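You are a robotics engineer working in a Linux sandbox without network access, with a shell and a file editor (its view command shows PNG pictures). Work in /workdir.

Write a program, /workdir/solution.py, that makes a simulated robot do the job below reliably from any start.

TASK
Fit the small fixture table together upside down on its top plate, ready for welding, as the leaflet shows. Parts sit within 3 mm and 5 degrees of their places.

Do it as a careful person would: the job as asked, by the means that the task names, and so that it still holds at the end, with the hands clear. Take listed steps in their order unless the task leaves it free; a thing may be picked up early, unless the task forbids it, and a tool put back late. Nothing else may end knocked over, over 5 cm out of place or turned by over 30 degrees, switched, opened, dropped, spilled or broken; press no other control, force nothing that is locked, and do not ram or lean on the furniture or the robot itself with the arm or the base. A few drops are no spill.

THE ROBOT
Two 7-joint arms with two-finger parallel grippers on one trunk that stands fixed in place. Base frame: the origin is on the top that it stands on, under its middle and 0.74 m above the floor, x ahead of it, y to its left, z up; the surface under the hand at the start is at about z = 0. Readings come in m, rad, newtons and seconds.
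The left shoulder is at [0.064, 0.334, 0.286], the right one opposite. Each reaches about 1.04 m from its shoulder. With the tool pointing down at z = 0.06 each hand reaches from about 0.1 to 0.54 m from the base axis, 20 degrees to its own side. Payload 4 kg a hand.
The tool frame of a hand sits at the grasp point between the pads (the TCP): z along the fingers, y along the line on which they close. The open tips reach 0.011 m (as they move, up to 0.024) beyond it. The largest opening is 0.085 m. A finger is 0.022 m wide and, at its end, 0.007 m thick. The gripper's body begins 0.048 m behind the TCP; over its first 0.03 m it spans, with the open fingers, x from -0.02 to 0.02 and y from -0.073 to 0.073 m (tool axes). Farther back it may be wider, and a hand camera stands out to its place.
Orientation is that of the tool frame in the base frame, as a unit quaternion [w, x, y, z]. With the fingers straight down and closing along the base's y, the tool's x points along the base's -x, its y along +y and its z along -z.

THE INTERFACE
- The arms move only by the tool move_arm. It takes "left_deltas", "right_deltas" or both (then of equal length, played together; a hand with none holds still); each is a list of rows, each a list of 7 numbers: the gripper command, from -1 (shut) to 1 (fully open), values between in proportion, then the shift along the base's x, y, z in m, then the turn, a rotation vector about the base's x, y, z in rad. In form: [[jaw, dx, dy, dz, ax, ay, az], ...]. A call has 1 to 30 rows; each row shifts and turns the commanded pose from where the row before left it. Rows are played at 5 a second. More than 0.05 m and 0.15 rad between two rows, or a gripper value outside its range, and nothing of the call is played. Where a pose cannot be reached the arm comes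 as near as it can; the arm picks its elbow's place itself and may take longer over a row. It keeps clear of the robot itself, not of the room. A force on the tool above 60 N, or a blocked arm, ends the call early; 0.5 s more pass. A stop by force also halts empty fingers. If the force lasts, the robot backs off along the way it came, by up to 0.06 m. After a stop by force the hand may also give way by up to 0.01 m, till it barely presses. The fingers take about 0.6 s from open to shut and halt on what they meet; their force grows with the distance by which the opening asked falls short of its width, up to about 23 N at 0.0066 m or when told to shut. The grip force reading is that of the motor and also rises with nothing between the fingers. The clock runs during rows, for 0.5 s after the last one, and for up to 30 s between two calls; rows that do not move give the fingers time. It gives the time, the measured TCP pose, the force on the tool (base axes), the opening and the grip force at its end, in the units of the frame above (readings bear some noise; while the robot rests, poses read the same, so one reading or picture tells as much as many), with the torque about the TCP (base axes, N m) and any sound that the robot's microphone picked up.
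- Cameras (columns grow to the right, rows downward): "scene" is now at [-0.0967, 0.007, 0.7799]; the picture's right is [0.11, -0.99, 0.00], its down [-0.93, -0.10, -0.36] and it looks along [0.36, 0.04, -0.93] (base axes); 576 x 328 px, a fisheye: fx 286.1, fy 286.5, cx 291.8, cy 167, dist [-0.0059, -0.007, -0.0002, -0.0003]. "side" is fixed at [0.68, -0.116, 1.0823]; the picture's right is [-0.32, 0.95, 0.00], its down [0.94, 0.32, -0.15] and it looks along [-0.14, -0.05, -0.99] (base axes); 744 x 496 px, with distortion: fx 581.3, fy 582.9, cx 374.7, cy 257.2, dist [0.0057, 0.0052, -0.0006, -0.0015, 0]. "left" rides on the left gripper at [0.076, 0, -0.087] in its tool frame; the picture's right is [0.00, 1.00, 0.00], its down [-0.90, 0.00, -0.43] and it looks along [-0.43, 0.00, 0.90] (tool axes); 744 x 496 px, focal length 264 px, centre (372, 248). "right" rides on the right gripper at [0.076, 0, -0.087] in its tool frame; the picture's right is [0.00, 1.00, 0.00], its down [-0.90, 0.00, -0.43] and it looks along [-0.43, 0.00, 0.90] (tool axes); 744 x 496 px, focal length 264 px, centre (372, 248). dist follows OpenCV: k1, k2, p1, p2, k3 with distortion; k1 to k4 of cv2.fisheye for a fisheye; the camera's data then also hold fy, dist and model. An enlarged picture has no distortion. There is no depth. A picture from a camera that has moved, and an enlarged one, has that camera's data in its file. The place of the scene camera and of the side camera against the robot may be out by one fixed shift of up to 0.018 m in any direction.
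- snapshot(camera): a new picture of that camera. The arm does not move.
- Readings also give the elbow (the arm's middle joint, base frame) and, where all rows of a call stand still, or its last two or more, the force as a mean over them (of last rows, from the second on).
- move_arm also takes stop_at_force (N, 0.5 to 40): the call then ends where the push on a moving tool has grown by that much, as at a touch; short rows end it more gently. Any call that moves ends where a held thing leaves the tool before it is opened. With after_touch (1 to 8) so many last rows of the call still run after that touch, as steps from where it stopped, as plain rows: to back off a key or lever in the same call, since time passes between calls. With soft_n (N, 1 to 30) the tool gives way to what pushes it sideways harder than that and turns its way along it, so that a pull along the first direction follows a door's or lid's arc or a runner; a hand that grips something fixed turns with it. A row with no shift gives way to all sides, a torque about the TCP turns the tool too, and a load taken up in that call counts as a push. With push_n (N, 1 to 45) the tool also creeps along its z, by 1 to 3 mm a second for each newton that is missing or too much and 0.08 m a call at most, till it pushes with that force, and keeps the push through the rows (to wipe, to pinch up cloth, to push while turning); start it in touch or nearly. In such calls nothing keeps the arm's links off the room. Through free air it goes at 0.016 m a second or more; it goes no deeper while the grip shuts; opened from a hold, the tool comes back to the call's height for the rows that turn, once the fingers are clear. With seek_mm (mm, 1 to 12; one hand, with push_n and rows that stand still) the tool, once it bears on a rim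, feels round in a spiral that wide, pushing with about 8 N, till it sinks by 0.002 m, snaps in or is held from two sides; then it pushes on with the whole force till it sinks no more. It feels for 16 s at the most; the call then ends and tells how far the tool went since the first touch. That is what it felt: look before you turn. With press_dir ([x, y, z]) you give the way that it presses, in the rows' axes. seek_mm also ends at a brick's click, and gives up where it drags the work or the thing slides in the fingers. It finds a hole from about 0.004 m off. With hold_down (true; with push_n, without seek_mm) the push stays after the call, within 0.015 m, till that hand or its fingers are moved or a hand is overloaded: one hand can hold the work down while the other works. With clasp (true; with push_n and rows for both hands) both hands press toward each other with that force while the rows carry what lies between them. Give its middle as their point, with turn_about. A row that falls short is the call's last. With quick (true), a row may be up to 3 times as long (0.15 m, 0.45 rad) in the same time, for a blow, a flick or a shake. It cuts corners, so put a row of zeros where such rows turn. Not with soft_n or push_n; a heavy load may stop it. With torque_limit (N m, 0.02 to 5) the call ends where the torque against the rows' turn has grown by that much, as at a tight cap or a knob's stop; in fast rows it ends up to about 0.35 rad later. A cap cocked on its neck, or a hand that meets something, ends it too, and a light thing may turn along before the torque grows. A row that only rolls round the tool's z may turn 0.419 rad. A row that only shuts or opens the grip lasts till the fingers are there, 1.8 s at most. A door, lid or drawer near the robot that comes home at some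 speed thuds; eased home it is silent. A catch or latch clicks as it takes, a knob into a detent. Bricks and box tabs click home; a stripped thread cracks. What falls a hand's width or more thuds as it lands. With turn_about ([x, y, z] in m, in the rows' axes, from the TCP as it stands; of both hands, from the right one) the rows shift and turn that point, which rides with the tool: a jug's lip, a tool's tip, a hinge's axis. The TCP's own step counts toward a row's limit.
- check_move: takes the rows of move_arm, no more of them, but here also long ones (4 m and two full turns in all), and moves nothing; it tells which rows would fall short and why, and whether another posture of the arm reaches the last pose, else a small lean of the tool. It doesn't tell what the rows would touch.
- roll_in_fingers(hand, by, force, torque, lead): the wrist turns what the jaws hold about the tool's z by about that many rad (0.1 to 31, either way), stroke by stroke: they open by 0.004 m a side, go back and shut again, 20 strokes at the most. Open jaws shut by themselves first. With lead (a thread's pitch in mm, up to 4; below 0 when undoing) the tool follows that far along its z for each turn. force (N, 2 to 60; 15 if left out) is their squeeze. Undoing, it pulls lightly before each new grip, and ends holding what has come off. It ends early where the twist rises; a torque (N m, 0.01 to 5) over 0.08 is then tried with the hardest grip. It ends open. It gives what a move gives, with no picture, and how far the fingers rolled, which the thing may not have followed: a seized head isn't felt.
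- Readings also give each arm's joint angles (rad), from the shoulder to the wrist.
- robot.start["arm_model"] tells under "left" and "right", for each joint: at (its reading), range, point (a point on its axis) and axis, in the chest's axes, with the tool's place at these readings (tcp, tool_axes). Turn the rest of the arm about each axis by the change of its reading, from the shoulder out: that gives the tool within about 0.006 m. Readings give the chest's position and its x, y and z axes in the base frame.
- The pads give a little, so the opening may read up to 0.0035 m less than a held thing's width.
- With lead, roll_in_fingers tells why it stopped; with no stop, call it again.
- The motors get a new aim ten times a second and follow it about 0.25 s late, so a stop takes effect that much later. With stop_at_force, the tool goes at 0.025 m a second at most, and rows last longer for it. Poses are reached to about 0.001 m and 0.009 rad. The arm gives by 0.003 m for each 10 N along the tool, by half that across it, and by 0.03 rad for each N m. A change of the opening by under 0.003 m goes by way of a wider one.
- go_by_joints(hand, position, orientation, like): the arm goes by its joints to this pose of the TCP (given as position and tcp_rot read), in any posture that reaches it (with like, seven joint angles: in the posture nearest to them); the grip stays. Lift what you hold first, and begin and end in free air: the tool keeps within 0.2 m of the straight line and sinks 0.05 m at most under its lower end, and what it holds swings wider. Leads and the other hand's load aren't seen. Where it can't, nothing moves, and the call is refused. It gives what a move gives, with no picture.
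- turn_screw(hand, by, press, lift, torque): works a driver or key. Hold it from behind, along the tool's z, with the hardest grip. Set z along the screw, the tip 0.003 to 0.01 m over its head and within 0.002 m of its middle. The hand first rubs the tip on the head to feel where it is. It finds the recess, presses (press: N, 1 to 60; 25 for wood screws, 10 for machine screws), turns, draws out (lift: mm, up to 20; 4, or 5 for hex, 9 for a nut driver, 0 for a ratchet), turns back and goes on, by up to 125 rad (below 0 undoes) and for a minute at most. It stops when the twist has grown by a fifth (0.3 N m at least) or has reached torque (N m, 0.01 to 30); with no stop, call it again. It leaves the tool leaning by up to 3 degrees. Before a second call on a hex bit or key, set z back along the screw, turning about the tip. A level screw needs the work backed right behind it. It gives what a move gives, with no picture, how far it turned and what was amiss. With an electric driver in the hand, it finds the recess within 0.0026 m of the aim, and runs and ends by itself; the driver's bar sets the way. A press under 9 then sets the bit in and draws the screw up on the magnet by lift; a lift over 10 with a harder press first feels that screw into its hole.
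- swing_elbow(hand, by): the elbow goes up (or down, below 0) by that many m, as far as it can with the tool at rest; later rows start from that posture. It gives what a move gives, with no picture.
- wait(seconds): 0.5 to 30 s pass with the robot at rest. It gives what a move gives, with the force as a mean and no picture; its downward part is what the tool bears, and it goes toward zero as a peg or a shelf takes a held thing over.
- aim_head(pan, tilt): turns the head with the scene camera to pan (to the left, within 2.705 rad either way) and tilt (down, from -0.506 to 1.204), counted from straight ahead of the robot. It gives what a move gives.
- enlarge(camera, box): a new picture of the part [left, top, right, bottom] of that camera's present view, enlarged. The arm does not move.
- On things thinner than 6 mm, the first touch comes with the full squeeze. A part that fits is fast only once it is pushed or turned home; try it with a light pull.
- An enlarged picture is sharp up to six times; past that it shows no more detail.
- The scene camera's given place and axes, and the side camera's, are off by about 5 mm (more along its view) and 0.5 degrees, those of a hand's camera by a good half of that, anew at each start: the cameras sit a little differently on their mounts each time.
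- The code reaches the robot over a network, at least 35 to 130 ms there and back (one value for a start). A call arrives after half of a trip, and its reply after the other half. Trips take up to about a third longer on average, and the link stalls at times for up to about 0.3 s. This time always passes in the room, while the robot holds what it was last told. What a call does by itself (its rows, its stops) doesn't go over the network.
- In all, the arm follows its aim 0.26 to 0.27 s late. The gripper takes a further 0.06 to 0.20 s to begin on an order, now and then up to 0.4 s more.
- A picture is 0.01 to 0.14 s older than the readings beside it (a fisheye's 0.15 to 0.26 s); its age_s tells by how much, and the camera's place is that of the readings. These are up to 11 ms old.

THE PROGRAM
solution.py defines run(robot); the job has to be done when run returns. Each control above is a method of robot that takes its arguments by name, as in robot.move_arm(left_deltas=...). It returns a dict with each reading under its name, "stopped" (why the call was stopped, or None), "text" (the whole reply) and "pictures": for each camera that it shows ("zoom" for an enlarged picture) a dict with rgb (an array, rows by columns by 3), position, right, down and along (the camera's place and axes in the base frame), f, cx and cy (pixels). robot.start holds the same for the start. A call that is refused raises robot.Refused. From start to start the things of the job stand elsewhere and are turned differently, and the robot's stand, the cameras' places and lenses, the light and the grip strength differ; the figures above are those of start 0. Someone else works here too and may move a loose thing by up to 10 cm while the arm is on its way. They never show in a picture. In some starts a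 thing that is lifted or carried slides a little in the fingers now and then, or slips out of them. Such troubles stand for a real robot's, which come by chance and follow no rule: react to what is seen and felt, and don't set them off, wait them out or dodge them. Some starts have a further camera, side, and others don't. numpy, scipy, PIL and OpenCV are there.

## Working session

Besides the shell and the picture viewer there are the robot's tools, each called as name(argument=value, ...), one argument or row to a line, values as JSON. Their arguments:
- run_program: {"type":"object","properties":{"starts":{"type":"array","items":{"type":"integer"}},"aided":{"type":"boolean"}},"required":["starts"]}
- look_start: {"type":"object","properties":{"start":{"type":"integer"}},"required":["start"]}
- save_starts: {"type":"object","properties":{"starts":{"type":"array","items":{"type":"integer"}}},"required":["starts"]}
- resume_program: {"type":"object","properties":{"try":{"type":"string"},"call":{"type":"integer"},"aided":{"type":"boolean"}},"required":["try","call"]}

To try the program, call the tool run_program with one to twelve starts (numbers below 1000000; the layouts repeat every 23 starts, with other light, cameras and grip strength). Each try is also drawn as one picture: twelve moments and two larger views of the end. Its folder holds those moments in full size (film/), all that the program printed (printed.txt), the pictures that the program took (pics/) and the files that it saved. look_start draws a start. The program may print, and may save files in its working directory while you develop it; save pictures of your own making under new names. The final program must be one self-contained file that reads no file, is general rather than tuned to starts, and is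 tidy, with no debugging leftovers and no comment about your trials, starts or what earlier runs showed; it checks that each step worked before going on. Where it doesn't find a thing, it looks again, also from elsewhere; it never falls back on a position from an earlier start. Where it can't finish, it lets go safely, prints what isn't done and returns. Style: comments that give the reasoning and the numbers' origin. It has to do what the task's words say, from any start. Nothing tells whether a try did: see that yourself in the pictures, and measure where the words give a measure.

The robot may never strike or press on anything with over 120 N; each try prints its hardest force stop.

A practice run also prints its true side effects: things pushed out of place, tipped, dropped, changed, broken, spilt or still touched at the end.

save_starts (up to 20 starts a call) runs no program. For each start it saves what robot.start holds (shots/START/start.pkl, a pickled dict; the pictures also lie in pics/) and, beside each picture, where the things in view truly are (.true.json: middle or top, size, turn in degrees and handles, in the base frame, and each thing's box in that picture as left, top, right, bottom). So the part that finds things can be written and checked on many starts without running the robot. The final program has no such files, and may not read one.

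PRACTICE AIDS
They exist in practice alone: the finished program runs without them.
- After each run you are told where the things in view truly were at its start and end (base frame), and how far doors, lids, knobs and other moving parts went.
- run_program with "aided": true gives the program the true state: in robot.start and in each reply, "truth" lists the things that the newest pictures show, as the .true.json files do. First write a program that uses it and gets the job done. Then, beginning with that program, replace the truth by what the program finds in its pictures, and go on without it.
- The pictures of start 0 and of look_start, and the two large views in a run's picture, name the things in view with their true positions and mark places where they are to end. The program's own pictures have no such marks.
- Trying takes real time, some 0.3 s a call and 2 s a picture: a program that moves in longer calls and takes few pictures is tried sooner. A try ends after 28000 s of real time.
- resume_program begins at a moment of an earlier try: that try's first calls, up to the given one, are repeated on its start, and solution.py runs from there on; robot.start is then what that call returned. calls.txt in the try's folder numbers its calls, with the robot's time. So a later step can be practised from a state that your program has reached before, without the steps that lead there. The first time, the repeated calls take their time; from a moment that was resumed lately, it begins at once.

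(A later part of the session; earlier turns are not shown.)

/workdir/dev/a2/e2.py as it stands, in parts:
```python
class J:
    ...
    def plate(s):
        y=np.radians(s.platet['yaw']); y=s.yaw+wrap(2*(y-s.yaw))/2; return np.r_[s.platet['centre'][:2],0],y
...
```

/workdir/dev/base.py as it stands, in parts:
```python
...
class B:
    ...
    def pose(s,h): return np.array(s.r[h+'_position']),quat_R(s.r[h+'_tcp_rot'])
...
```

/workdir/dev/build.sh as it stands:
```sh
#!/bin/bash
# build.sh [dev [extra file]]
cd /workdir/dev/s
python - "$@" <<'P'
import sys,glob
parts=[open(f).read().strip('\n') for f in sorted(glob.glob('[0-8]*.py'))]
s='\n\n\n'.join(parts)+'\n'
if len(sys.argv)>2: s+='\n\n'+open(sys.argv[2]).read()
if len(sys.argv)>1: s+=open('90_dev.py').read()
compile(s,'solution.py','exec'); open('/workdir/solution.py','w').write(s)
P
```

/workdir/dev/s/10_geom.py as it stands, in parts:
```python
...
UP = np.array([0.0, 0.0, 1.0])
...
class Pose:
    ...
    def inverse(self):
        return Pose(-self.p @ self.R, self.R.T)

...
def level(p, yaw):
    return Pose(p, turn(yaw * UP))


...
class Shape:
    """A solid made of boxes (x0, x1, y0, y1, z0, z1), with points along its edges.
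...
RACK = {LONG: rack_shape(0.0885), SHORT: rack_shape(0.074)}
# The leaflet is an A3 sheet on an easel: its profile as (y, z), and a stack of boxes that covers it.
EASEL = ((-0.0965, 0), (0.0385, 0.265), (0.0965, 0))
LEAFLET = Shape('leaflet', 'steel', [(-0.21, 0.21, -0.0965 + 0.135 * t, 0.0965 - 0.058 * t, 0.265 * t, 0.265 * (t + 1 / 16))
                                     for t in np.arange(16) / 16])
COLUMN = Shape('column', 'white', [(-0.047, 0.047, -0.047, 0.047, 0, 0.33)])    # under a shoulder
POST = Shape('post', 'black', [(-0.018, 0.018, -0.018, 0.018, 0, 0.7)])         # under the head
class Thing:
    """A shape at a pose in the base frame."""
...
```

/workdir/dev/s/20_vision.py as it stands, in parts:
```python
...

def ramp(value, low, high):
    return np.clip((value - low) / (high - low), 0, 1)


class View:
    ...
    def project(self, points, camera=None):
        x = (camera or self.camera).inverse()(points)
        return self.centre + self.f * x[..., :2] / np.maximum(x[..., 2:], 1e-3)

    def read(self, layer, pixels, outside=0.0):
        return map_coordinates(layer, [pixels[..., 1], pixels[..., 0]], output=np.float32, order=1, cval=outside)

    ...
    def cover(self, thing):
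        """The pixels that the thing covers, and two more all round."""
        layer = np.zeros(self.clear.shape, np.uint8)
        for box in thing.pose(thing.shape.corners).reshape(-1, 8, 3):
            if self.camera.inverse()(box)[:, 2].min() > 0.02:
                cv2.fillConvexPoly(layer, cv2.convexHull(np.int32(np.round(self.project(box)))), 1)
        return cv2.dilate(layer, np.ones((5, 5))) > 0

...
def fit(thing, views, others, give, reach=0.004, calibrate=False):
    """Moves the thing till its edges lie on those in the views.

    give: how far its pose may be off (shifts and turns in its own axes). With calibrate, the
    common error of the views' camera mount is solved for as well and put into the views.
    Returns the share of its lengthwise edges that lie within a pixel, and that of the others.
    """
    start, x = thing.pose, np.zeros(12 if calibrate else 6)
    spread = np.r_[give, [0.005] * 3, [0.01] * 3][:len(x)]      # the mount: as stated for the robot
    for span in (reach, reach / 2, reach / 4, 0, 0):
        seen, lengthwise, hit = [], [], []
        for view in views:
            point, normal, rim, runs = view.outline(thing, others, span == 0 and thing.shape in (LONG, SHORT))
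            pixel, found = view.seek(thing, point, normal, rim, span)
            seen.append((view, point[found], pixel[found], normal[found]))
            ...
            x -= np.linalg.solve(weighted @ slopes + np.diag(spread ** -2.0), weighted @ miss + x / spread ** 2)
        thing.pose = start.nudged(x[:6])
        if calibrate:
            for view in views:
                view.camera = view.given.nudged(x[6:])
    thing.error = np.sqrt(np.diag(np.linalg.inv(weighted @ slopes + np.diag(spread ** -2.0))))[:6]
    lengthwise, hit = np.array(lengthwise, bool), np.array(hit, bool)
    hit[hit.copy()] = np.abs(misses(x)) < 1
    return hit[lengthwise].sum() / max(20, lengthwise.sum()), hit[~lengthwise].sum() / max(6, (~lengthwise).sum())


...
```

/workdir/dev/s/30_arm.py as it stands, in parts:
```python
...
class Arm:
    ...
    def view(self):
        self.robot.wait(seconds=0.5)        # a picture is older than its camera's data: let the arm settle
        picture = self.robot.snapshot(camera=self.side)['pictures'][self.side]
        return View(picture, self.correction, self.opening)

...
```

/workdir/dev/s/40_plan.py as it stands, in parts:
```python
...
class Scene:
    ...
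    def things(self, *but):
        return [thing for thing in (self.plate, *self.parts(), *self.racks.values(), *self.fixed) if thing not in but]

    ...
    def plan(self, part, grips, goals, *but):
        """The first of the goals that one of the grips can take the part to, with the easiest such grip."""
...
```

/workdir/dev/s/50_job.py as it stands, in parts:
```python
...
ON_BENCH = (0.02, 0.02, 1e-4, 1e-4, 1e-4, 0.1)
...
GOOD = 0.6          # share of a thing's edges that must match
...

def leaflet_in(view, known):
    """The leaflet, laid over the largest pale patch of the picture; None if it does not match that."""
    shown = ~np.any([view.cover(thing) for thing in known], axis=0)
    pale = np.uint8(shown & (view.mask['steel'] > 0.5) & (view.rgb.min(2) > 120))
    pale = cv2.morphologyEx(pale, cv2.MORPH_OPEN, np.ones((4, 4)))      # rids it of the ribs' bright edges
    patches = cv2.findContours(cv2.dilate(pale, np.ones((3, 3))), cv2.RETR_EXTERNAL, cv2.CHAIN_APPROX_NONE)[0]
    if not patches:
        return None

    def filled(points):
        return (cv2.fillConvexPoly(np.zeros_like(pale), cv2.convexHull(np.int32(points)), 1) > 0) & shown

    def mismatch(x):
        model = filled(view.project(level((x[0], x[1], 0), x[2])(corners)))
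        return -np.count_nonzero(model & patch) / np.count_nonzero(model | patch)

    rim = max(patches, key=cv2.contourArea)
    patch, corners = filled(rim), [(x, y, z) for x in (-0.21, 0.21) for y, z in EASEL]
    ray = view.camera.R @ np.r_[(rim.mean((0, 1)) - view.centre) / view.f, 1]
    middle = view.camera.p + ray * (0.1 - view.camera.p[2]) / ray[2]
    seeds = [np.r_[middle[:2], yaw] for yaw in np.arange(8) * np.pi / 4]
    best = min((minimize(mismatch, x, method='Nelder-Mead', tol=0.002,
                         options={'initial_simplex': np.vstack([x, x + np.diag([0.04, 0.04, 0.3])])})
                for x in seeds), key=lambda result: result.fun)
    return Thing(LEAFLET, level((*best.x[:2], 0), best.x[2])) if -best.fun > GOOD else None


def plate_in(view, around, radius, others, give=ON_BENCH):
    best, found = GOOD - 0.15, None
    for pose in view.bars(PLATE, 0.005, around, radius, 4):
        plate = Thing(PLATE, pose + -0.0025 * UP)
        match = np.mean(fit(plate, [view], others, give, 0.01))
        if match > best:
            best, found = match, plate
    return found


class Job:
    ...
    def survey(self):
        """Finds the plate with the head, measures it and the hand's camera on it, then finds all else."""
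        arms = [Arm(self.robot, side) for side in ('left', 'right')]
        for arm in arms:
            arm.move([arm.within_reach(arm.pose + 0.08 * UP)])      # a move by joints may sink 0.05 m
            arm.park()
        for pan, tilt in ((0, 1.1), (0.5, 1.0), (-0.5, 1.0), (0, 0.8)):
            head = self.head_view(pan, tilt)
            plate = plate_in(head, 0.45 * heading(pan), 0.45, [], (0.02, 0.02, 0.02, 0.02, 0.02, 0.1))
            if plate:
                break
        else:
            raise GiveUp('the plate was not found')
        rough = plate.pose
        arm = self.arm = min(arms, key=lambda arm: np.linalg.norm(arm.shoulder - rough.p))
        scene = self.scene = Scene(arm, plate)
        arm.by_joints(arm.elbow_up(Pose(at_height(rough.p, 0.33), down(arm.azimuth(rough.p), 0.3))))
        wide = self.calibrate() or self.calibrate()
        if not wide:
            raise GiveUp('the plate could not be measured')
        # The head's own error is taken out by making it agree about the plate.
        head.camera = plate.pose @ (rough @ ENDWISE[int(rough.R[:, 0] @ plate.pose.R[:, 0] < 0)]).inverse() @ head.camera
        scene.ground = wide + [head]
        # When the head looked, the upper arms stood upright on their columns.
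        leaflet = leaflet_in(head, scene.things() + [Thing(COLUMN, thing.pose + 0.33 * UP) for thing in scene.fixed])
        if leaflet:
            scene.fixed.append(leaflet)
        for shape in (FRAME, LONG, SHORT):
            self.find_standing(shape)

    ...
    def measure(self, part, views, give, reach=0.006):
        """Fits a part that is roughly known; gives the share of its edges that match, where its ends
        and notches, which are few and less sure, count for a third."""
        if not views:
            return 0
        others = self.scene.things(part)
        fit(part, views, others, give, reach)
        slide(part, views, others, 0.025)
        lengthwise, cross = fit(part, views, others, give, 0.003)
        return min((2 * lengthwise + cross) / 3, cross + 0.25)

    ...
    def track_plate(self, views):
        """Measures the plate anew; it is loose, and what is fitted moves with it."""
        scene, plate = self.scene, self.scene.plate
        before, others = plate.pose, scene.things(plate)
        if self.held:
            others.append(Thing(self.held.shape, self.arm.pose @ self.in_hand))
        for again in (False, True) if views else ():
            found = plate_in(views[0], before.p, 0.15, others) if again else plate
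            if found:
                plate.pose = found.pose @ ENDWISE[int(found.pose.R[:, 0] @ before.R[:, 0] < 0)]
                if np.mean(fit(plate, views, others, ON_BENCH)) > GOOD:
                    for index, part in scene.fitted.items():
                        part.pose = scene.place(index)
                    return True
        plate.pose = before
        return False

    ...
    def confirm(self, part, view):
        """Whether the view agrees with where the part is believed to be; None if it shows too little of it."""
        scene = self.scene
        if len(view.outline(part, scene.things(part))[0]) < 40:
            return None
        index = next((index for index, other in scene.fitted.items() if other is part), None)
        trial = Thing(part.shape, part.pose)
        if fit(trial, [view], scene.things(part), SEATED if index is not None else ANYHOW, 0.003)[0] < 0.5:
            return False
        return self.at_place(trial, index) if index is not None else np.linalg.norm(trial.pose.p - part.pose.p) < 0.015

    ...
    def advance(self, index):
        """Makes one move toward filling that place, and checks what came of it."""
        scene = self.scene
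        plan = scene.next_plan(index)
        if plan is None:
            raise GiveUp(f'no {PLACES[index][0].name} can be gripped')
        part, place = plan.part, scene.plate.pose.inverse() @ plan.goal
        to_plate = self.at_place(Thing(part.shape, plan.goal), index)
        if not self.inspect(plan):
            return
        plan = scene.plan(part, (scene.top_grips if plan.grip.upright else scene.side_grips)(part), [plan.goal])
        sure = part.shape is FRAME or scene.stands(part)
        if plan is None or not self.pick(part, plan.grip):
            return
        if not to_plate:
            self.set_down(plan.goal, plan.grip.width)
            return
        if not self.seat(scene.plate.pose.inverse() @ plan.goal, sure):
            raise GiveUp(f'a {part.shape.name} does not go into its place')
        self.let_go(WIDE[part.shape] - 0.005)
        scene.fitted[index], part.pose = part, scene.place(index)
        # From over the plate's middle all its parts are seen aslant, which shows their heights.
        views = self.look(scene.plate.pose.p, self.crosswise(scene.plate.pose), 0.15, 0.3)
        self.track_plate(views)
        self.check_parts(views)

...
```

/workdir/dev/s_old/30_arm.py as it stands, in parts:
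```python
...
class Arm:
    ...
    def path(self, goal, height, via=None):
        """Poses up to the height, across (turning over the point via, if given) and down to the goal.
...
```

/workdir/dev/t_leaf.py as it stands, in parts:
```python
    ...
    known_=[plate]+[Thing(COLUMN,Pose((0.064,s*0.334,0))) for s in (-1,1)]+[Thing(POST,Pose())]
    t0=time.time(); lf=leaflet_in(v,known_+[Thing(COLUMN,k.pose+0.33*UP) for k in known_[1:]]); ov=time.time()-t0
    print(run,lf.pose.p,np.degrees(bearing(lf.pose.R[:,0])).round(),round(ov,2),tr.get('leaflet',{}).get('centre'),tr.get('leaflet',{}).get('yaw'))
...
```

View /tmp/a.png

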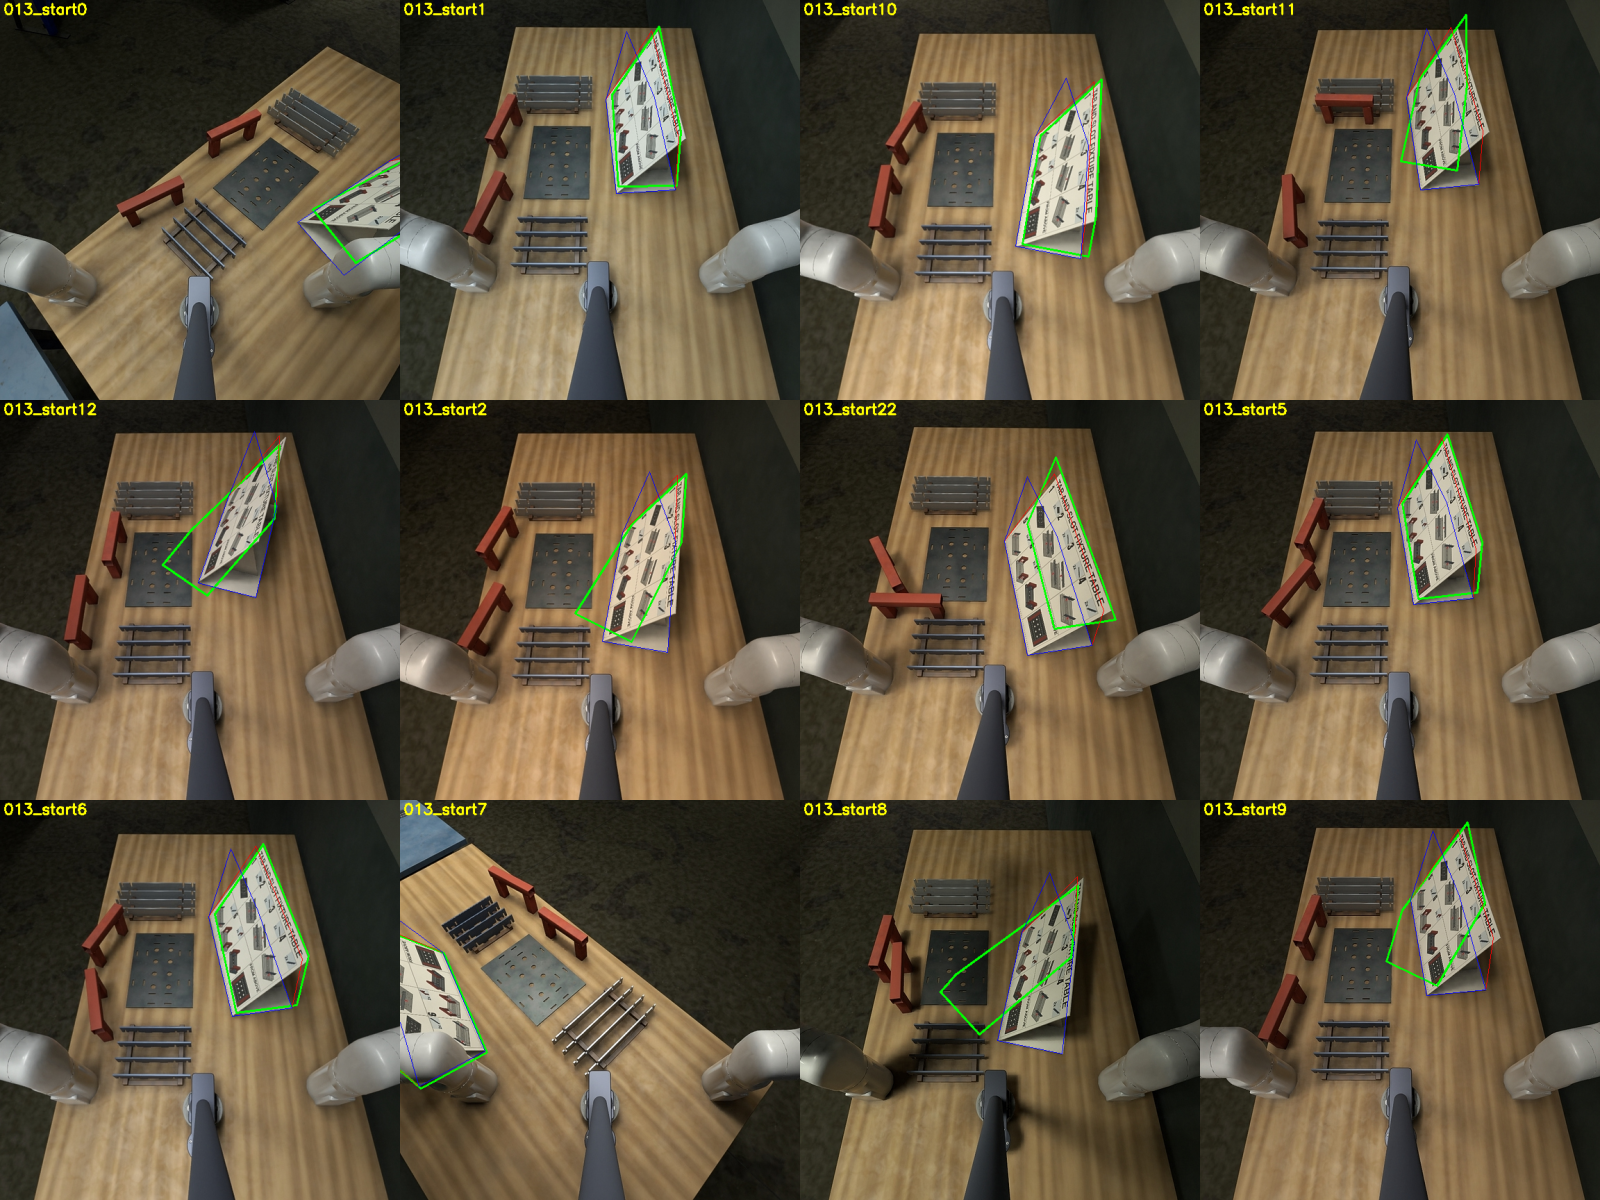

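```bash
cd /workdir && python - <<'P'
import re
p='dev/s/50_job.py'; s=open(p).read()
a=s.index('def leaflet_in'); b=s.index('def plate_in')
s=s[:a]+'''def leaflet_in(view, plate, robot):
    """The leaflet, with its sheet laid over the largest pale patch that is neither the plate nor
    the robot; None if it does not match that."""
    shown = ~np.any([view.cover(thing) for thing in robot], axis=0)
    pale = np.uint8(shown & ~view.cover(plate) & (view.mask['steel'] > 0.5) & (view.rgb.min(2) > 120))
    pale = cv2.morphologyEx(cv2.morphologyEx(pale, cv2.MORPH_CLOSE, np.ones((3, 3))), cv2.MORPH_OPEN, np.ones((3, 3)))
    rims = cv2.findContours(pale, cv2.RETR_EXTERNAL, cv2.CHAIN_APPROX_NONE)[0]
    if not rims:
        return None

    def filled(points):
        return (cv2.fillPoly(np.zeros_like(pale), [np.int32(points)], 1) > 0) & shown

    def mismatch(x):
        model = filled(view.project(level((x[0], x[1], 0), x[2])(sheet)))
        return -np.count_nonzero(model & patch) / np.count_nonzero(model | patch)

    rim = max(rims, key=cv2.contourArea)
    patch, sheet = filled(rim), [(x, *EASEL[k]) for x, k in ((-0.21, 0), (0.21, 0), (0.21, 1), (-0.21, 1))]
    ray = view.camera.R @ np.r_[(rim.mean((0, 1)) - view.centre) / view.f, 1]
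    middle = view.camera.p + ray * (0.13 - view.camera.p[2]) / ray[2]
    seeds = [np.r_[middle[:2], yaw] for yaw in np.arange(12) * np.pi / 6]
    best = min((minimize(mismatch, x, method='Nelder-Mead', tol=0.001,
                         options={'initial_simplex': np.vstack([x, x + np.diag([0.04, 0.04, 0.3])])})
                for x in seeds), key=lambda result: result.fun)
    return Thing(LEAFLET, level((*best.x[:2], 0), best.x[2])) if -best.fun > GOOD else None


'''+s[b:]
s=s.replace('''leaflet_in(head, scene.things() + [Thing(COLUMN, thing.pose + 0.33 * UP) for thing in scene.fixed])''','''leaflet_in(head, plate, [Thing(part.shape, part.pose + z * UP) for part in scene.fixed for z in (0, 0.33)])''')
open(p,'w').write(s)
p='dev/t_leaf.py'; s=open(p).read()
s=s.replace("leaflet_in(v,known_+[Thing(COLUMN,k.pose+0.33*UP) for k in known_[1:]])","leaflet_in(v,plate,[Thing(k.shape,k.pose+z*UP) for k in known_[1:] for z in (0,.33)])")
open(p,'w').write(s)
P
python dev/t_leaf.py
```

```text
013_start0 [ 0.29 -0.52  0.  ] 123.0 0.14 [0.294, -0.53, 0.133] 123.0
013_start1 [ 0.54 -0.16  0.  ] -176.0 0.17 [0.536, -0.139, 0.133] -176.0
013_start10 [ 0.35 -0.19  0.  ] 169.0 0.14 [0.357, -0.174, 0.133] 169.0
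013_start11 [ 0.57 -0.16  0.  ] -175.0 0.13 [0.565, -0.142, 0.133] -174.0
013_start12 [ 0.56 -0.16  0.  ] 163.0 0.17 [0.559, -0.145, 0.133] 163.0
013_start2 [ 0.38 -0.15  0.  ] 170.0 0.14 [0.381, -0.136, 0.133] 170.0
013_start22 [ 0.35 -0.17  0.  ] -171.0 0.14 [0.348, -0.156, 0.133] -171.0
013_start5 [ 0.53 -0.13  0.  ] -173.0 0.15 [0.526, -0.116, 0.133] -173.0
013_start6 [ 0.49 -0.17  0.  ] -172.0 0.13 [0.492, -0.154, 0.133] -171.0
013_start7 [0.28 0.53 0.  ] 31.0 0.13 [0.287, 0.526, 0.133] 31.0
013_start8 [ 0.37 -0.16  0.  ] 169.0 0.13 [0.367, -0.143, 0.133] 168.0
013_start9 [ 0.55 -0.17  0.  ] -174.0 0.13 [0.546, -0.158, 0.133] -174.0
```

```bash
cd /workdir && python - <<'P'
p='dev/s/10_geom.py'; s=open(p).read()
a=s.index("# The leaflet is an A3"); b=s.index("COLUMN = ")
s=s[:a]+'''# The leaflet is an A3 sheet that leans on an easel: its corners, and a stack of boxes round both.
SHEET = ((-0.21, -0.082, 0), (0.21, -0.082, 0), (0.21, 0.053, 0.265), (-0.21, 0.053, 0.265))
LEAFLET = Shape('leaflet', 'steel', [(-0.21, 0.21, -0.097 + 0.135 * t, 0.097 - 0.04 * t, 0.265 * t, 0.265 * t + 0.0166)
                                     for t in np.arange(16) / 16])
'''+s[b:]
open(p,'w').write(s)
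p='dev/s/50_job.py'; s=open(p).read()
s=s.replace("x[2])(sheet)))","x[2])(SHEET)))")
s=s.replace("    patch, sheet = filled(rim), [(x, *EASEL[k]) for x, k in ((-0.21, 0), (0.21, 0), (0.21, 1), (-0.21, 1))]\n","    patch = filled(rim)\n")
s=s.replace("        part, place = plan.part, scene.plate.pose.inverse() @ plan.goal\n","        part = plan.part\n")
open(p,'w').write(s)
p='dev/t_leaf.py'; s=open(p).read()
s=s.replace("[(x, y, z) for x in (-0.21, 0.21) for y, z in EASEL]","SHEET")
open(p,'w').write(s)
P
python dev/t_leaf.py; dev/build.sh dev
```

```text
013_start0 [ 0.3  -0.51  0.  ] 122.0 0.14 [0.294, -0.53, 0.133] 123.0
013_start1 [ 0.54 -0.14  0.  ] -176.0 0.13 [0.536, -0.139, 0.133] -176.0
013_start10 [ 0.36 -0.18  0.  ] 169.0 0.13 [0.357, -0.174, 0.133] 169.0
013_start11 [ 0.57 -0.14  0.  ] -175.0 0.13 [0.565, -0.142, 0.133] -174.0
013_start12 [ 0.57 -0.15  0.  ] 162.0 0.14 [0.559, -0.145, 0.133] 163.0
013_start2 [ 0.38 -0.14  0.  ] 170.0 0.14 [0.381, -0.136, 0.133] 170.0
013_start22 [ 0.35 -0.16  0.  ] -171.0 0.14 [0.348, -0.156, 0.133] -171.0
013_start5 [ 0.53 -0.12  0.  ] -173.0 0.13 [0.526, -0.116, 0.133] -173.0
013_start6 [ 0.49 -0.16  0.  ] -172.0 0.13 [0.492, -0.154, 0.133] -171.0
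013_start7 [0.29 0.51 0.  ] 31.0 0.14 [0.287, 0.526, 0.133] 31.0
013_start8 [ 0.37 -0.14  0.  ] 169.0 0.13 [0.367, -0.143, 0.133] 168.0
013_start9 [ 0.55 -0.16  0.  ] -174.0 0.17 [0.546, -0.158, 0.133] -174.0
```

run_program(
  starts=[3,7],
  aided=true,
)

```text
start 3: the program ran to its end; ended at 467 s after 296 calls; force stops 0; side effects: none; picture: runs/017_start3/film.png
truly, at the start (base frame, m): long rib middle [0.817, 0.175, 0.024], turned -90.0 degrees; short rib middle [0.217, 0.135, 0.024], turned -90.0 degrees; long rib middle [0.772, 0.175, 0.024], turned -90.0 degrees; short rib middle [0.172, 0.135, 0.024], turned -90.0 degrees; long rib middle [0.727, 0.175, 0.024], turned -90.0 degrees; short rib middle [0.127, 0.135, 0.024], turned -90.0 degrees; long rib middle [0.682, 0.175, 0.024], turned -90.0 degrees; short rib middle [0.082, 0.135, 0.024], turned -90.0 degrees; red leg frame middle [0.558, 0.319, 0.058], turned 13.0 degrees; red leg frame middle [0.321, 0.323, 0.058], turned 18.0 degrees; leaflet middle [0.477, -0.129, 0.133], turned 177.0 degrees; slotted top plate middle [0.45, 0.135, 0.003], turned -180.0 degrees
truly, at the end (base frame, m): long rib middle [0.45, 0.227, 0.021], turned 180.0 degrees; short rib middle [0.349, 0.135, 0.021], turned 90.0 degrees; long rib middle [0.45, 0.043, 0.021], turned 0.0 degrees; short rib middle [0.551, 0.135, 0.021], turned -90.0 degrees; long rib middle [0.45, 0.192, 0.021], turned 0.0 degrees; short rib middle [0.313, 0.135, 0.021], turned 90.0 degrees; long rib middle [0.45, 0.079, 0.021], turned 0.0 degrees; short rib middle [0.587, 0.135, 0.021], turned -90.0 degrees; red leg frame middle [0.57, 0.135, 0.063], turned 90.0 degrees; red leg frame middle [0.331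, 0.136, 0.063], turned -90.0 degrees; slotted top plate middle [0.45, 0.135, 0.003], turned -180.0 degrees; leaflet middle [0.477, -0.129, 0.133], turned 177.0 degrees
All ten parts are seen at their places.

start 7: the program ran to its end; ended at 421 s after 269 calls; force stops 0; side effects: none; picture: runs/017_start7/film.png
truly, at the start (base frame, m): long rib middle [0.182, -0.065, 0.024], turned 135.0 degrees; short rib middle [0.578, 0.387, 0.024], turned 135.0 degrees; long rib middle [0.214, -0.034, 0.024], turned 135.0 degrees; short rib middle [0.61, 0.419, 0.024], turned 135.0 degrees; long rib middle [0.246, -0.002, 0.024], turned 135.0 degrees; short rib middle [0.642, 0.451, 0.024], turned 135.0 degrees; long rib middle [0.278, 0.03, 0.024], turned 135.0 degrees; short rib middle [0.673, 0.483, 0.024], turned 135.0 degrees; red leg frame middle [0.543, 0.117, 0.058], turned -130.0 degrees; red leg frame middle [0.755, 0.314, 0.058], turned 55.0 degrees; slotted top plate middle [0.414, 0.223, 0.003], turned 45.0 degrees; leaflet middle [0.287, 0.526, 0.133], turned 31.0 degrees
truly, at the end (base frame, m): long rib middle [0.349, 0.288, 0.021], turned -135.0 degrees; short rib middle [0.342, 0.151, 0.021], turned 135.0 degrees; long rib middle [0.479, 0.158, 0.021], turned -135.0 degrees; short rib middle [0.486, 0.295, 0.021], turned 135.0 degrees; long rib middle [0.374, 0.263, 0.021], turned -135.0 degrees; short rib middle [0.317, 0.126, 0.021], turned 135.0 degrees; long rib middle [0.454, 0.183, 0.021], turned -135.0 degrees; short rib middle [0.511, 0.319, 0.021], turned 135.0 degrees; red leg frame middle [0.329, 0.138, 0.063], turned 135.0 degrees; red leg frame middle [0.498, 0.307, 0.063], turned -45.0 degrees; slotted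 top plate middle [0.414, 0.223, 0.003], turned 45.0 degrees; leaflet middle [0.287, 0.526, 0.133], turned 31.0 degrees
All ten parts are seen at their places.
```

```bash
cd /workdir && cut -c1-190 runs/017_start3/trace.txt | head -150
```

```text
   0.0 c0 #0  > survey
   9.3 c0 #2     by joints [0.1 0.  0.  1.  0.  0.7 0. ] 
  17.9 c0 #4     by joints [0.1 0.  0.  1.  0.  0.7 0. ] 
  17.9 c0 #4   > head_view 0 1.10
  19.5 c1 #6    picture 0
  22.7 c1 #7     by joints [ 0.4  0.1  0.   1.7 -0.   1.   0. ] 
  22.7 c1 #7   > calibrate
  26.1 c1 #10     picture 1
  29.2 c1 #13     picture 2
  32.9 c1 #16     picture 3
  39.6 c1 #19     picture 4
  42.3 c1 #22     picture 5
  46.1 c1 #25     picture 6
  49.8 c1 #28     picture 7
  49.8 c2 #28   < calibrate x4 
  49.8 c2 #28   > find_standing leg frame
  49.8 c3 #28     < measure 0.97 leg frame@(0.5572 0.3205 0.0575 y13.4 t0) vs truth [-0.4  1.7 -0.5] yaw 0.4 tilt 0.0/0 0.97 0.97
  49.8 c3 #28     < measure 0.94 leg frame@(0.3208 0.3235 0.0576 y18.5 t0) vs truth [-0.1  0.5 -0.4] yaw 0.5 tilt 0.1/0 0.93 0.95
  49.8 c4 #28    < measure 0.94 leg frame@(0.5570 0.3203 0.0578 y13.4 t0) vs truth [-0.6  1.5 -0.2] yaw 0.4 tilt 0.1/0 0.94 0.95
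  49.8 c4 #28    < measure 0.96 leg frame@(0.3208 0.3235 0.0578 y18.5 t0) vs truth [-0.   0.6 -0.2] yaw 0.5 tilt 0.1/0 0.95 0.97
  49.8 c4 #28   > find_standing long rib
  49.8 c5 #28     < measure 0.95 long rib@(0.8167 0.1763 0.0240 y90.0 t1) vs truth [-1.3 -0.3  0. ] yaw 0.0 tilt 1.3/0 0.95 0.96
  49.8 c5 #28     < measure 0.89 long rib@(0.7268 0.1761 0.0239 y90.0 t1) vs truth [-1.1 -0.2 -0.1] yaw 0.0 tilt 0.6/0 0.94 0.79
  49.8 c5 #28     < measure 0.91 long rib@(0.7718 0.1762 0.0240 y90.0 t1) vs truth [-1.2 -0.2  0. ] yaw 0.0 tilt 0.9/0 0.93 0.87
  49.8 c5 #28     < measure 0.58 long rib@(0.1718 0.1810 0.0240 y90.1 t1) vs truth [  -6.  -510.2   -0. ] yaw 0.1 tilt 0.6/0 0.77 0.33
  49.8 c5 #28     < measure 0.60 long rib@(0.1266 0.1808 0.0240 y90.1 t1) vs truth [  -5.8 -555.4    0. ] yaw 0.1 tilt 1.2/0 0.74 0.35
  49.8 c5 #28     < measure 0.58 long rib@(0.2168 0.1810 0.0240 y90.1 t1) vs truth [  -6.  -465.2    0. ] yaw 0.1 tilt 0.9/0 0.80 0.33
  49.8 c6 #28     < measure 0.57 long rib@(0.1271 0.1804 0.0240 y90.0 t1) vs truth [  -5.4 -554.9   -0. ] yaw 0.0 tilt 0.6/0 0.70 0.32
  49.8 c7 #28     < measure 0.81 long rib@(0.6820 0.1759 0.0239 y90.0 t0) vs truth [-0.9  0.  -0.1] yaw 0.0 tilt 0.0/0 0.86 0.71
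  49.8 c7 #28    < measure 0.92 long rib@(0.8173 0.1761 0.0233 y90.1 t1) vs truth [-1.1  0.3 -0.7] yaw 0.1 tilt 0.9/0 0.93 0.92
  49.8 c8 #28    < measure 0.89 long rib@(0.7271 0.1760 0.0234 y90.0 t0) vs truth [-1.   0.1 -0.6] yaw 0.0 tilt 0.1/0 0.94 0.80
  49.8 c8 #28    < measure 0.90 long rib@(0.7722 0.1760 0.0235 y90.1 t1) vs truth [-1.   0.2 -0.5] yaw 0.1 tilt 0.6/0 0.94 0.80
  49.8 c8 #28    < measure 0.81 long rib@(0.6821 0.1760 0.0237 y90.0 t1) vs truth [-1.   0.1 -0.3] yaw 0.0 tilt 0.5/0 0.87 0.67
  49.8 c8 #28   > find_standing short rib
  49.8 c9 #28     < measure 0.82 short rib@(0.1717 0.1358 0.0239 y90.1 t1) vs truth [-0.8 -0.3 -0.1] yaw 0.1 tilt 0.9/0 0.89 0.69
  49.8 c9 #28     < measure 0.92 short rib@(0.0815 0.1356 0.0239 y90.1 t1) vs truth [-0.6 -0.5 -0.1] yaw 0.1 tilt 1.4/0 0.93 0.90
  49.8 c9 #28     < measure 0.84 short rib@(0.1267 0.1355 0.0239 y90.1 t1) vs truth [-0.5 -0.3 -0.1] yaw 0.1 tilt 1.1/0 0.88 0.76
  49.8 c9 #28     < measure 0.83 short rib@(0.2168 0.1357 0.0240 y90.1 t1) vs truth [-0.7 -0.2 -0. ] yaw 0.1 tilt 0.9/0 0.92 0.65
  49.8 c10 #28    < measure 0.78 short rib@(0.1720 0.1356 0.0244 y90.1 t1) vs truth [-0.6 -0.   0.4] yaw 0.1 tilt 1.2/0 0.82 0.70
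  49.8 c10 #28    < measure 0.90 short rib@(0.0819 0.1355 0.0240 y90.0 t1) vs truth [-0.5 -0.1  0. ] yaw 0.0 tilt 1.2/0 0.92 0.85
  49.8 c10 #28    < measure 0.85 short rib@(0.1270 0.1355 0.0243 y90.0 t1) vs truth [-0.5  0.   0.3] yaw 0.0 tilt 1.1/0 0.90 0.74
  49.8 c10 #28    < measure 0.84 short rib@(0.2172 0.1356 0.0244 y90.0 t1) vs truth [-0.6  0.2  0.4] yaw 0.0 tilt 0.7/0 0.89 0.72
  49.8 c10 #28  < survey ['le', 'le', 'lo', 'lo', 'lo', 'lo', 'sh', 'sh', 'sh', 'sh'] ['leaflet@(0.4817 -0.1303 0.0000 y176.6 t0)vs truth [  -4.7    1.1 -133. ] yaw -0.4 tilt 0.0/0'] [ 2.1 -
  49.8 c10 #28  > assemble
  49.8 c10 #28   > advance 0
  49.8 c11 #28    < next_plan PLAN leg frame@(0.5570 0.3203 0.0578 y13.4 t0) [top cost 0.00 tool-tilt 0 roll 0] goal (0.1970 -0.0247 0.0575 y-150.0 t0) 
  49.8 c11 #28    > inspect PLAN leg frame@(0.5570 0.3203 0.0578 y13.4 t0) [top cost 0.00 tool-tilt 0 roll 0] goal (0.1970 -0.0247 0.0575 y-150.0 t0)
  63.7 c11 #31      picture 8
  63.7 c11 #31     < measure 1.00 leg frame@(0.5574 0.3202 0.0579 y13.3 t0) vs truth [-0.3  1.3 -0.1] yaw 0.3 tilt 0.1/0 1.00 1.00
  63.7 c11 #31    < inspect True 
  63.7 c11 #31    > pick leg frame@(0.5574 0.3202 0.0579 y13.3 t0) [top cost 0.00 tool-tilt 0 roll 0]
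  67.5 c11 #33       move ['stop_at_force'] pos-aim [-0.3 -1.6 -0.6] z 102.8 F [-0.9 -0.8 -0.5] o 51.1  
  69.9 c11 #35    < pick True vs truth [-0.9 -0.5 -0.1] yaw 0.2 tilt 0.2/0
  69.9 c11 #35    > set_down (0.1970 -0.0247 0.0575 y-150.0 t0) 0.05
  69.9 c11 #35      < route legs 5 height 0.155 cpu 0.3
  81.8 c11 #38       move ['stop_at_force'] pos-aim [0.1 1.4 4.4] z 102.9 F [ 0.2  0.3 -3.7] o 30.1 stopped in row 8 (left hand): the force  
  81.8 c11 #38     > let_go 0.05
  84.1 c11 #40   > advance 0
  84.1 c12 #40    < next_plan PLAN long rib@(0.6821 0.1760 0.0237 y90.0 t1) [top cost 0.00 tool-tilt 0 roll 0] goal (0.4495 0.0791 0.0210 y0.0 t0) 
  84.1 c12 #40    > inspect PLAN long rib@(0.6821 0.1760 0.0237 y90.0 t1) [top cost 0.00 tool-tilt 0 roll 0] goal (0.4495 0.0791 0.0210 y0.0 t0)
  88.4 c12 #43      picture 9
  88.4 c12 #43     < measure 1.00 long rib@(0.6822 0.1759 0.0238 y90.0 t0) vs truth [-0.9  0.2 -0.2] yaw 0.0 tilt 0.1/0 1.00 1.00
  88.4 c12 #43    < inspect True 
  88.4 c12 #43    > pick long rib@(0.6822 0.1759 0.0238 y90.0 t0) [top cost 0.00 tool-tilt 0 roll 0]
  92.5 c12 #45       move ['stop_at_force'] pos-aim [-0.6  0.8 -0.3] z 36.5 F [-0.4  0.3 -0.6] o 21.1  
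  94.7 c12 #47    < pick True vs truth [-0.4 -0.3  0.4] yaw -0.2 tilt 0.2/0
  94.7 c12 #47    > seat (0.0000 -0.0565 0.0185 y-0.0 t0) True
  99.5 c12 #50     picture 10
  99.5 c12 #50     < track_plate True 0.94 0.98 plate@(0.4495 0.1357 0.0026 y0.0 t0) vs truth [ 0.5 -0.7 -0.4] yaw 0.0 tilt 0.0/0 [0.5 0.7 6.3]
 102.6 c12 #52       move ['stop_at_force'] pos-aim [ 1.7  0.8 -1.2] z 39.9 F [ 0.6  0.6 -3.7] o 3.9  
 102.6 c12 #52     > work_home (0.4569 0.0792 0.0341 y0.0 t180) 2
 104.9 c12 #54        move ['stop_at_force'] pos-aim [-0.1 -0.8  2.8] z 33.9 F [ 0.1 -0.8  0.2] o 3.9 stopped in row 3 (left hand): the force  
 104.9 c12 #54     < work_home True vs truth [-0.6  0.4 -0.1] yaw 0.2 tilt 0.0/0
 104.9 c12 #54    < seat True 
 104.9 c12 #54    > let_go 0.02
 111.4 c12 #59     picture 11
 111.4 c12 #59    < track_plate True 1.00 1.00 plate@(0.4497 0.1355 0.0025 y0.1 t0) vs truth [ 0.3 -0.5 -0.5] yaw 0.1 tilt 0.0/0 [0.7 0.7 7.2]
 111.4 c12 #59    > check_parts x1
 111.4 c13 #59     < confirm False leg frame@(0.1970 -0.0247 0.0575 y-150.0 t0) 0.10 0.97 (0.1955 -0.0264 0.0568 y-150.3 t0) vs truth [-0.7 -1.1 -0.5] yaw 0.0 tilt 0.0/0
 111.4 c13 #59     > both_sides (0.1970 -0.0247 0.0575 y-150.0 t0) 0.15
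 115.3 c13 #62       picture 12
 118.1 c13 #65       picture 13
 118.1 c13 #65     < measure 0.96 leg frame@(0.1967 -0.0258 0.0578 y-149.8 t0) vs truth [ 0.2 -0.3 -0.2] yaw 0.2 tilt 0.0/0 0.95 0.98
 118.1 c13 #65     < note leg frame@(0.1967 -0.0258 0.0578 y-149.8 t0) loose
 118.1 c13 #65   > advance 1
 118.1 c13 #65    < next_plan PLAN long rib@(0.7271 0.1760 0.0234 y90.0 t0) [top cost 0.00 tool-tilt 0 roll 0] goal (0.4497 0.1920 0.0210 y0.1 t0) 
 118.1 c13 #65    > inspect PLAN long rib@(0.7271 0.1760 0.0234 y90.0 t0) [top cost 0.00 tool-tilt 0 roll 0] goal (0.4497 0.1920 0.0210 y0.1 t0)
 123.7 c13 #68      picture 14
 123.7 c13 #68     < measure 1.00 long rib@(0.7276 0.1759 0.0235 y90.0 t0) vs truth [-0.9  0.6 -0.5] yaw 0.0 tilt 0.2/0 1.00 1.00
 123.7 c13 #68    < inspect True 
 123.7 c14 #68    > pick long rib@(0.7276 0.1759 0.0235 y90.0 t0) [top cost 0.00 tool-tilt 0 roll 0]
 128.2 c14 #70       move ['stop_at_force'] pos-aim [-0.1 -1.2 -0.6] z 35.9 F [-0.4  0.3  0.3] o 21.3  
 130.9 c14 #72    < pick True vs truth [-0.6 -0.4 -0. ] yaw -0.1 tilt 0.1/0
 130.9 c14 #72    > seat (0.0000 0.0565 0.0185 y-0.0 t0) True
 136.0 c14 #75     picture 15
 136.0 c14 #75     < track_plate True 0.93 0.88 plate@(0.4498 0.1358 0.0024 y0.1 t0) vs truth [ 0.2 -0.8 -0.6] yaw 0.1 tilt 0.0/0 [0.7 0.8 8.7]
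 138.9 c14 #77       move ['stop_at_force'] pos-aim [-1.8  1.6 -0.4] z 39.8 F [ 0.3  0.4 -3.2] o 4.3  
 138.9 c14 #77     > work_home (0.4574 0.1923 0.0332 y0.1 t180) 2
 141.2 c14 #79        move ['stop_at_force'] pos-aim [-0.2 -0.5  2.6] z 32.8 F [ 0.4  0.6 -2.3] o 4.3 stopped in row 3 (left hand): the force  
 141.2 c14 #79     < work_home True vs truth [-0.5 -0.3 -0.4] yaw 0.3 tilt 0.1/0
 141.2 c14 #79    < seat True 
 141.2 c14 #79    > let_go 0.02
 147.8 c14 #84     picture 16
 147.8 c14 #84    < track_plate True 1.00 1.00 plate@(0.4498 0.1356 0.0024 y0.0 t0) vs truth [ 0.2 -0.6 -0.6] yaw 0.0 tilt 0.0/0 [0.8 0.6 7.3]
 147.8 c14 #84    > check_parts x1
 147.8 c14 #84     < confirm False leg frame@(0.1967 -0.0258 0.0578 y-149.8 t0) 0.10 0.95 (0.1952 -0.0262 0.0567 y-150.5 t0) vs truth [ 0.2 -0.3 -0.2] yaw 0.2 tilt 0.0/0
 147.8 c14 #84     > both_sides (0.1967 -0.0258 0.0578 y-149.8 t0) 0.15
 152.5 c14 #87       picture 17
 155.3 c14 #90       picture 18
 155.3 c15 #90     < measure 0.96 leg frame@(0.1967 -0.0259 0.0576 y-149.8 t0) vs truth [ 0.2 -0.2 -0.4] yaw 0.2 tilt 0.1/0 0.95 0.98
 155.3 c15 #90     < note leg frame@(0.1967 -0.0259 0.0576 y-149.8 t0) loose
 155.3 c15 #90   > advance 2
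 155.3 c15 #90    < next_plan PLAN long rib@(0.7722 0.1760 0.0235 y90.1 t1) [top cost 0.50 tool-tilt 3 roll 3] goal (0.4499 0.0436 0.0209 y0.0 t0) 
 155.3 c15 #90    > inspect PLAN long rib@(0.7722 0.1760 0.0235 y90.1 t1) [top cost 0.50 tool-tilt 3 roll 3] goal (0.4499 0.0436 0.0209 y0.0 t0)
 162.8 c15 #93      picture 19
 162.8 c15 #93     < measure 0.95 long rib@(0.7736 0.1757 0.0237 y90.0 t5) vs truth [-0.7  1.6 -0.3] yaw 0.0 tilt 4.6/0 0.99 0.89
 162.8 c15 #93    < inspect True 
 162.8 c15 #93    > pick long rib@(0.7736 0.1757 0.0237 y90.0 t5) [top cost 0.50 tool-tilt 3 roll 3]
 167.2 c15 #95       move ['stop_at_force'] pos-aim [ 1.4 -1.7  0.4] z 37.1 F [ 0.2  1.4 -0.1] o 22.0  
 169.4 c15 #97    < pick True vs truth [-0.6  0.2 -0.5] yaw -0.1 tilt 3.0/3
 169.4 c15 #97    > seat (-0.0000 -0.0920 0.0185 y-0.0 t0) True
 174.5 c16 #100     picture 20
 174.5 c16 #100     < track_plate True 0.96 0.99 plate@(0.4498 0.1357 0.0025 y0.0 t0) vs truth [ 0.2 -0.7 -0.5] yaw 0.0 tilt 0.0/0 [0.6 0.8 6.7]
 177.6 c16 #102       move ['stop_at_force'] pos-aim [-1.6 -0.1 -0.1] z 41.0 F [ 0.1 -0.2 -3.1] o 4.3  
 177.6 c16 #102     > work_home (0.4581 0.0438 0.0341 y0.0 t180) 2
 180.1 c16 #104        move ['stop_at_force'] pos-aim [-0.9 -0.6  2.5] z 33.6 F [ 0.2  0.3 -2.3] o 4.3 stopped in row 3 (left hand): the force  
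 180.1 c16 #104     < work_home True vs truth [-1.   0.3 -0.6] yaw -0.2 tilt 0.2/0
 180.1 c16 #104    < seat True 
 180.1 c16 #104    > let_go 0.02
 187.0 c16 #109     picture 21
 187.0 c16 #109    < track_plate True 1.00 0.99 plate@(0.4499 0.1356 0.0024 y0.1 t0) vs truth [ 0.1 -0.6 -0.6] yaw 0.1 tilt 0.0/0 [0.8 0.8 9.6]
 187.0 c16 #109    > check_parts x1
 187.0 c16 #109     < confirm False leg frame@(0.1967 -0.0259 0.0576 y-149.8 t0) 0.10 0.97 (0.1955 -0.0261 0.0570 y-150.4 t0) vs truth [ 0.2 -0.2 -0.4] yaw 0.2 tilt 0.1/0
 187.0 c16 #109     > both_sides (0.1967 -0.0259 0.0576 y-149.8 t0) 0.15
 191.7 c16 #112       picture 22
 194.7 c16 #115       picture 23
 194.7 c16 #115     < measure 0.96 leg frame@(0.1967 -0.0256 0.0575 y-149.8 t0) vs truth [ 0.  -0.5 -0.5] yaw 0.2 tilt 0.1/0 0.96 0.96
 194.7 c16 #115     < note leg frame@(0.1967 -0.0256 0.0575 y-149.8 t0) loose
 194.7 c17 #115   > advance 3
 194.7 c17 #115    < next_plan PLAN long rib@(0.8173 0.1761 0.0233 y90.1 t1) [top cost 2.20 tool-tilt 21 roll -7] goal (0.4497 0.2276 0.0209 y0.1 t0) 
 194.7 c17 #115    > inspect PLAN long rib@(0.8173 0.1761 0.0233 y90.1 t1) [top cost 2.20 tool-tilt 21 roll -7] goal (0.4497 0.2276 0.0209 y0.1 t0)
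 202.2 c17 #118      picture 24
 202.2 c17 #118     < measure 0.76 long rib@(0.8170 0.1754 0.0233 y90.0 t0) vs truth [-0.4  0.  -0.7] yaw 0.0 tilt 0.1/0 0.82 0.66
 202.2 c17 #118    < inspect True 
 202.2 c17 #118    > pick long rib@(0.8170 0.1754 0.0233 y90.0 t0) [top cost 2.10 tool-tilt 19 roll -7]
 207.1 c17 #120       move ['stop_at_force'] pos-aim [ 0.9  1.4 -1.2] z 34.9 F [ 0.2 -0.2  0.7] o 22.8  
 209.5 c17 #122    < pick True vs truth [-0.4  0.4 -0. ] yaw 0.3 tilt 7.3/7
 209.5 c17 #122    > seat (0.0000 0.0920 0.0185 y-0.0 t0) True
 214.4 c17 #125     picture 25
 214.4 c17 #125     < track_plate True 0.83 0.99 plate@(0.4495 0.1355 0.0024 y0.2 t0) vs truth [ 0.5 -0.5 -0.6] yaw 0.2 tilt 0.0/0 [ 0.7  1.  13. ]
```

```bash
cd /workdir && python - <<'P'
p='dev/s/20_vision.py'; s=open(p).read()
s=s.replace("""    Returns the share of its lengthwise edges that lie within a pixel, and that of the others.
""","""    Returns the shares of its edges that lie within a pixel of those seen.
""")
s=s.replace("""    return hit[lengthwise].sum() / max(20, lengthwise.sum()), hit[~lengthwise].sum() / max(6, (~lengthwise).sum())
""","""    return Match(*(some.sum() / max(least, len(some)) for some, least in ((hit, 20), (hit[lengthwise], 20), (hit[~lengthwise], 6))))
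""")
s=s.replace("""def ramp(value""","""Match = namedtuple('Match', 'overall lengthwise cross')


def ramp(value""")
open(p,'w').write(s)
p='dev/s/50_job.py'; s=open(p).read()
s=s.replace("match = np.mean(fit(plate, [view], others, give, 0.01))","match = fit(plate, [view], others, give, 0.01).overall")
s=s.replace("lengthwise, cross = fit(part, views, others, give, 0.003)","_, lengthwise, cross = fit(part, views, others, give, 0.003)")
s=s.replace("if np.mean(fit(plate, views, others, ON_BENCH)) > GOOD:","if fit(plate, views, others, ON_BENCH).overall > GOOD:")
s=s.replace("ANYHOW, 0.003)[0] < 0.5","ANYHOW, 0.003).overall < 0.5")
open(p,'w').write(s)
P
cat > dev/brief.py <<'E'
import sys,re,glob,os
def brief(d):
    L=open(d+'/trace.txt').read().split('\n'); out=[]
    for l in L:
        m=re.match(r'\s*([\d.]+) c(\d+) #(\d+)\s+(.*)',l)
        if not m:
            if l.strip(): out.append('\n'+l)
            continue
        t,c,n,x=m.groups()
        if x.startswith('> advance'): out.append('| %s#%s'%(x.split()[-1],n))
        elif x.startswith('> set_down'): out.append('aside')
        elif x.startswith('> work_home'): k=0
        elif x.startswith("move ['push_n"): k+=1
        elif x.startswith('< work_home'): out.append('w%d%s'%(k,'' if 'True' in x[:20] else 'F'))
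        elif x.startswith('> grip_anew'): out.append('anew')
        elif x.startswith('< confirm'): out.append('doubt')
        elif x.startswith('> find_lost'): out.append('LOST#'+n)
        elif x.startswith('< add_fallen'): out.append('fallen'+x.split()[2][0])
        elif x.startswith('< track_plate False'): out.append('NOTRACK#'+n)
        elif x.startswith('< pick False'): out.append('BLOCKED#'+n)
        elif x.startswith('< inspect False'): out.append('moved#'+n)
        elif x.startswith('< look NO'): out.append('noview#'+n)
        elif x.startswith('! advance') or x.startswith('! survey') or x.startswith('! assemble'): out.append('!!'+x[2:90]+'#'+n)
        elif x.startswith('MOVED') or x.startswith('REFUSED') or x.startswith('HOOK'): out.append(x[:100]+'#'+n)
        elif x.startswith('by joints') and int(n)>7: out.append('JOINTS#'+n)
        elif x.startswith('< route None'): out.append('NOROUTE#'+n)
        elif x.startswith('END'): out.append('END t%s cpu%s'%(t,c))
        elif x.startswith('Traceback'): out.append('CRASH')
    print(os.path.basename(d),' '.join(out))
for a in sys.argv[1:]:
    for d in sorted(glob.glob('/workdir/runs/'+a+'*'),key=lambda d:(d.split('_start')[0],int(d.split('_start')[1]))): brief(d)
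E
python dev/brief.py 017; grep -n "confirm" runs/017_start7/trace.txt | cut -c1-200; dev/build.sh dev
```

```text
017_start3 | 0#28 aside | 0#40 w0 doubt | 1#65 w0 doubt | 2#90 w0 doubt | 3#115 w4F anew w0 doubt | 4#156 w0 doubt | 5#181 w0 doubt | 6#206 w0 doubt | 7#232 w0 doubt | 8#257 w0 | 9#276 w0 END t467.1 cpu27
017_start7 noview#16 | 0#25 aside | 0#36 w1 | 1#56 w0 | 2#75 anew w5 | 3#109 w1 | 4#129 w0 | 5#148 w0 | 6#167 w1 | 7#187 w4 | 8#210 w0 | 9#229 anew anew w0 END t421.4 cpu19
```

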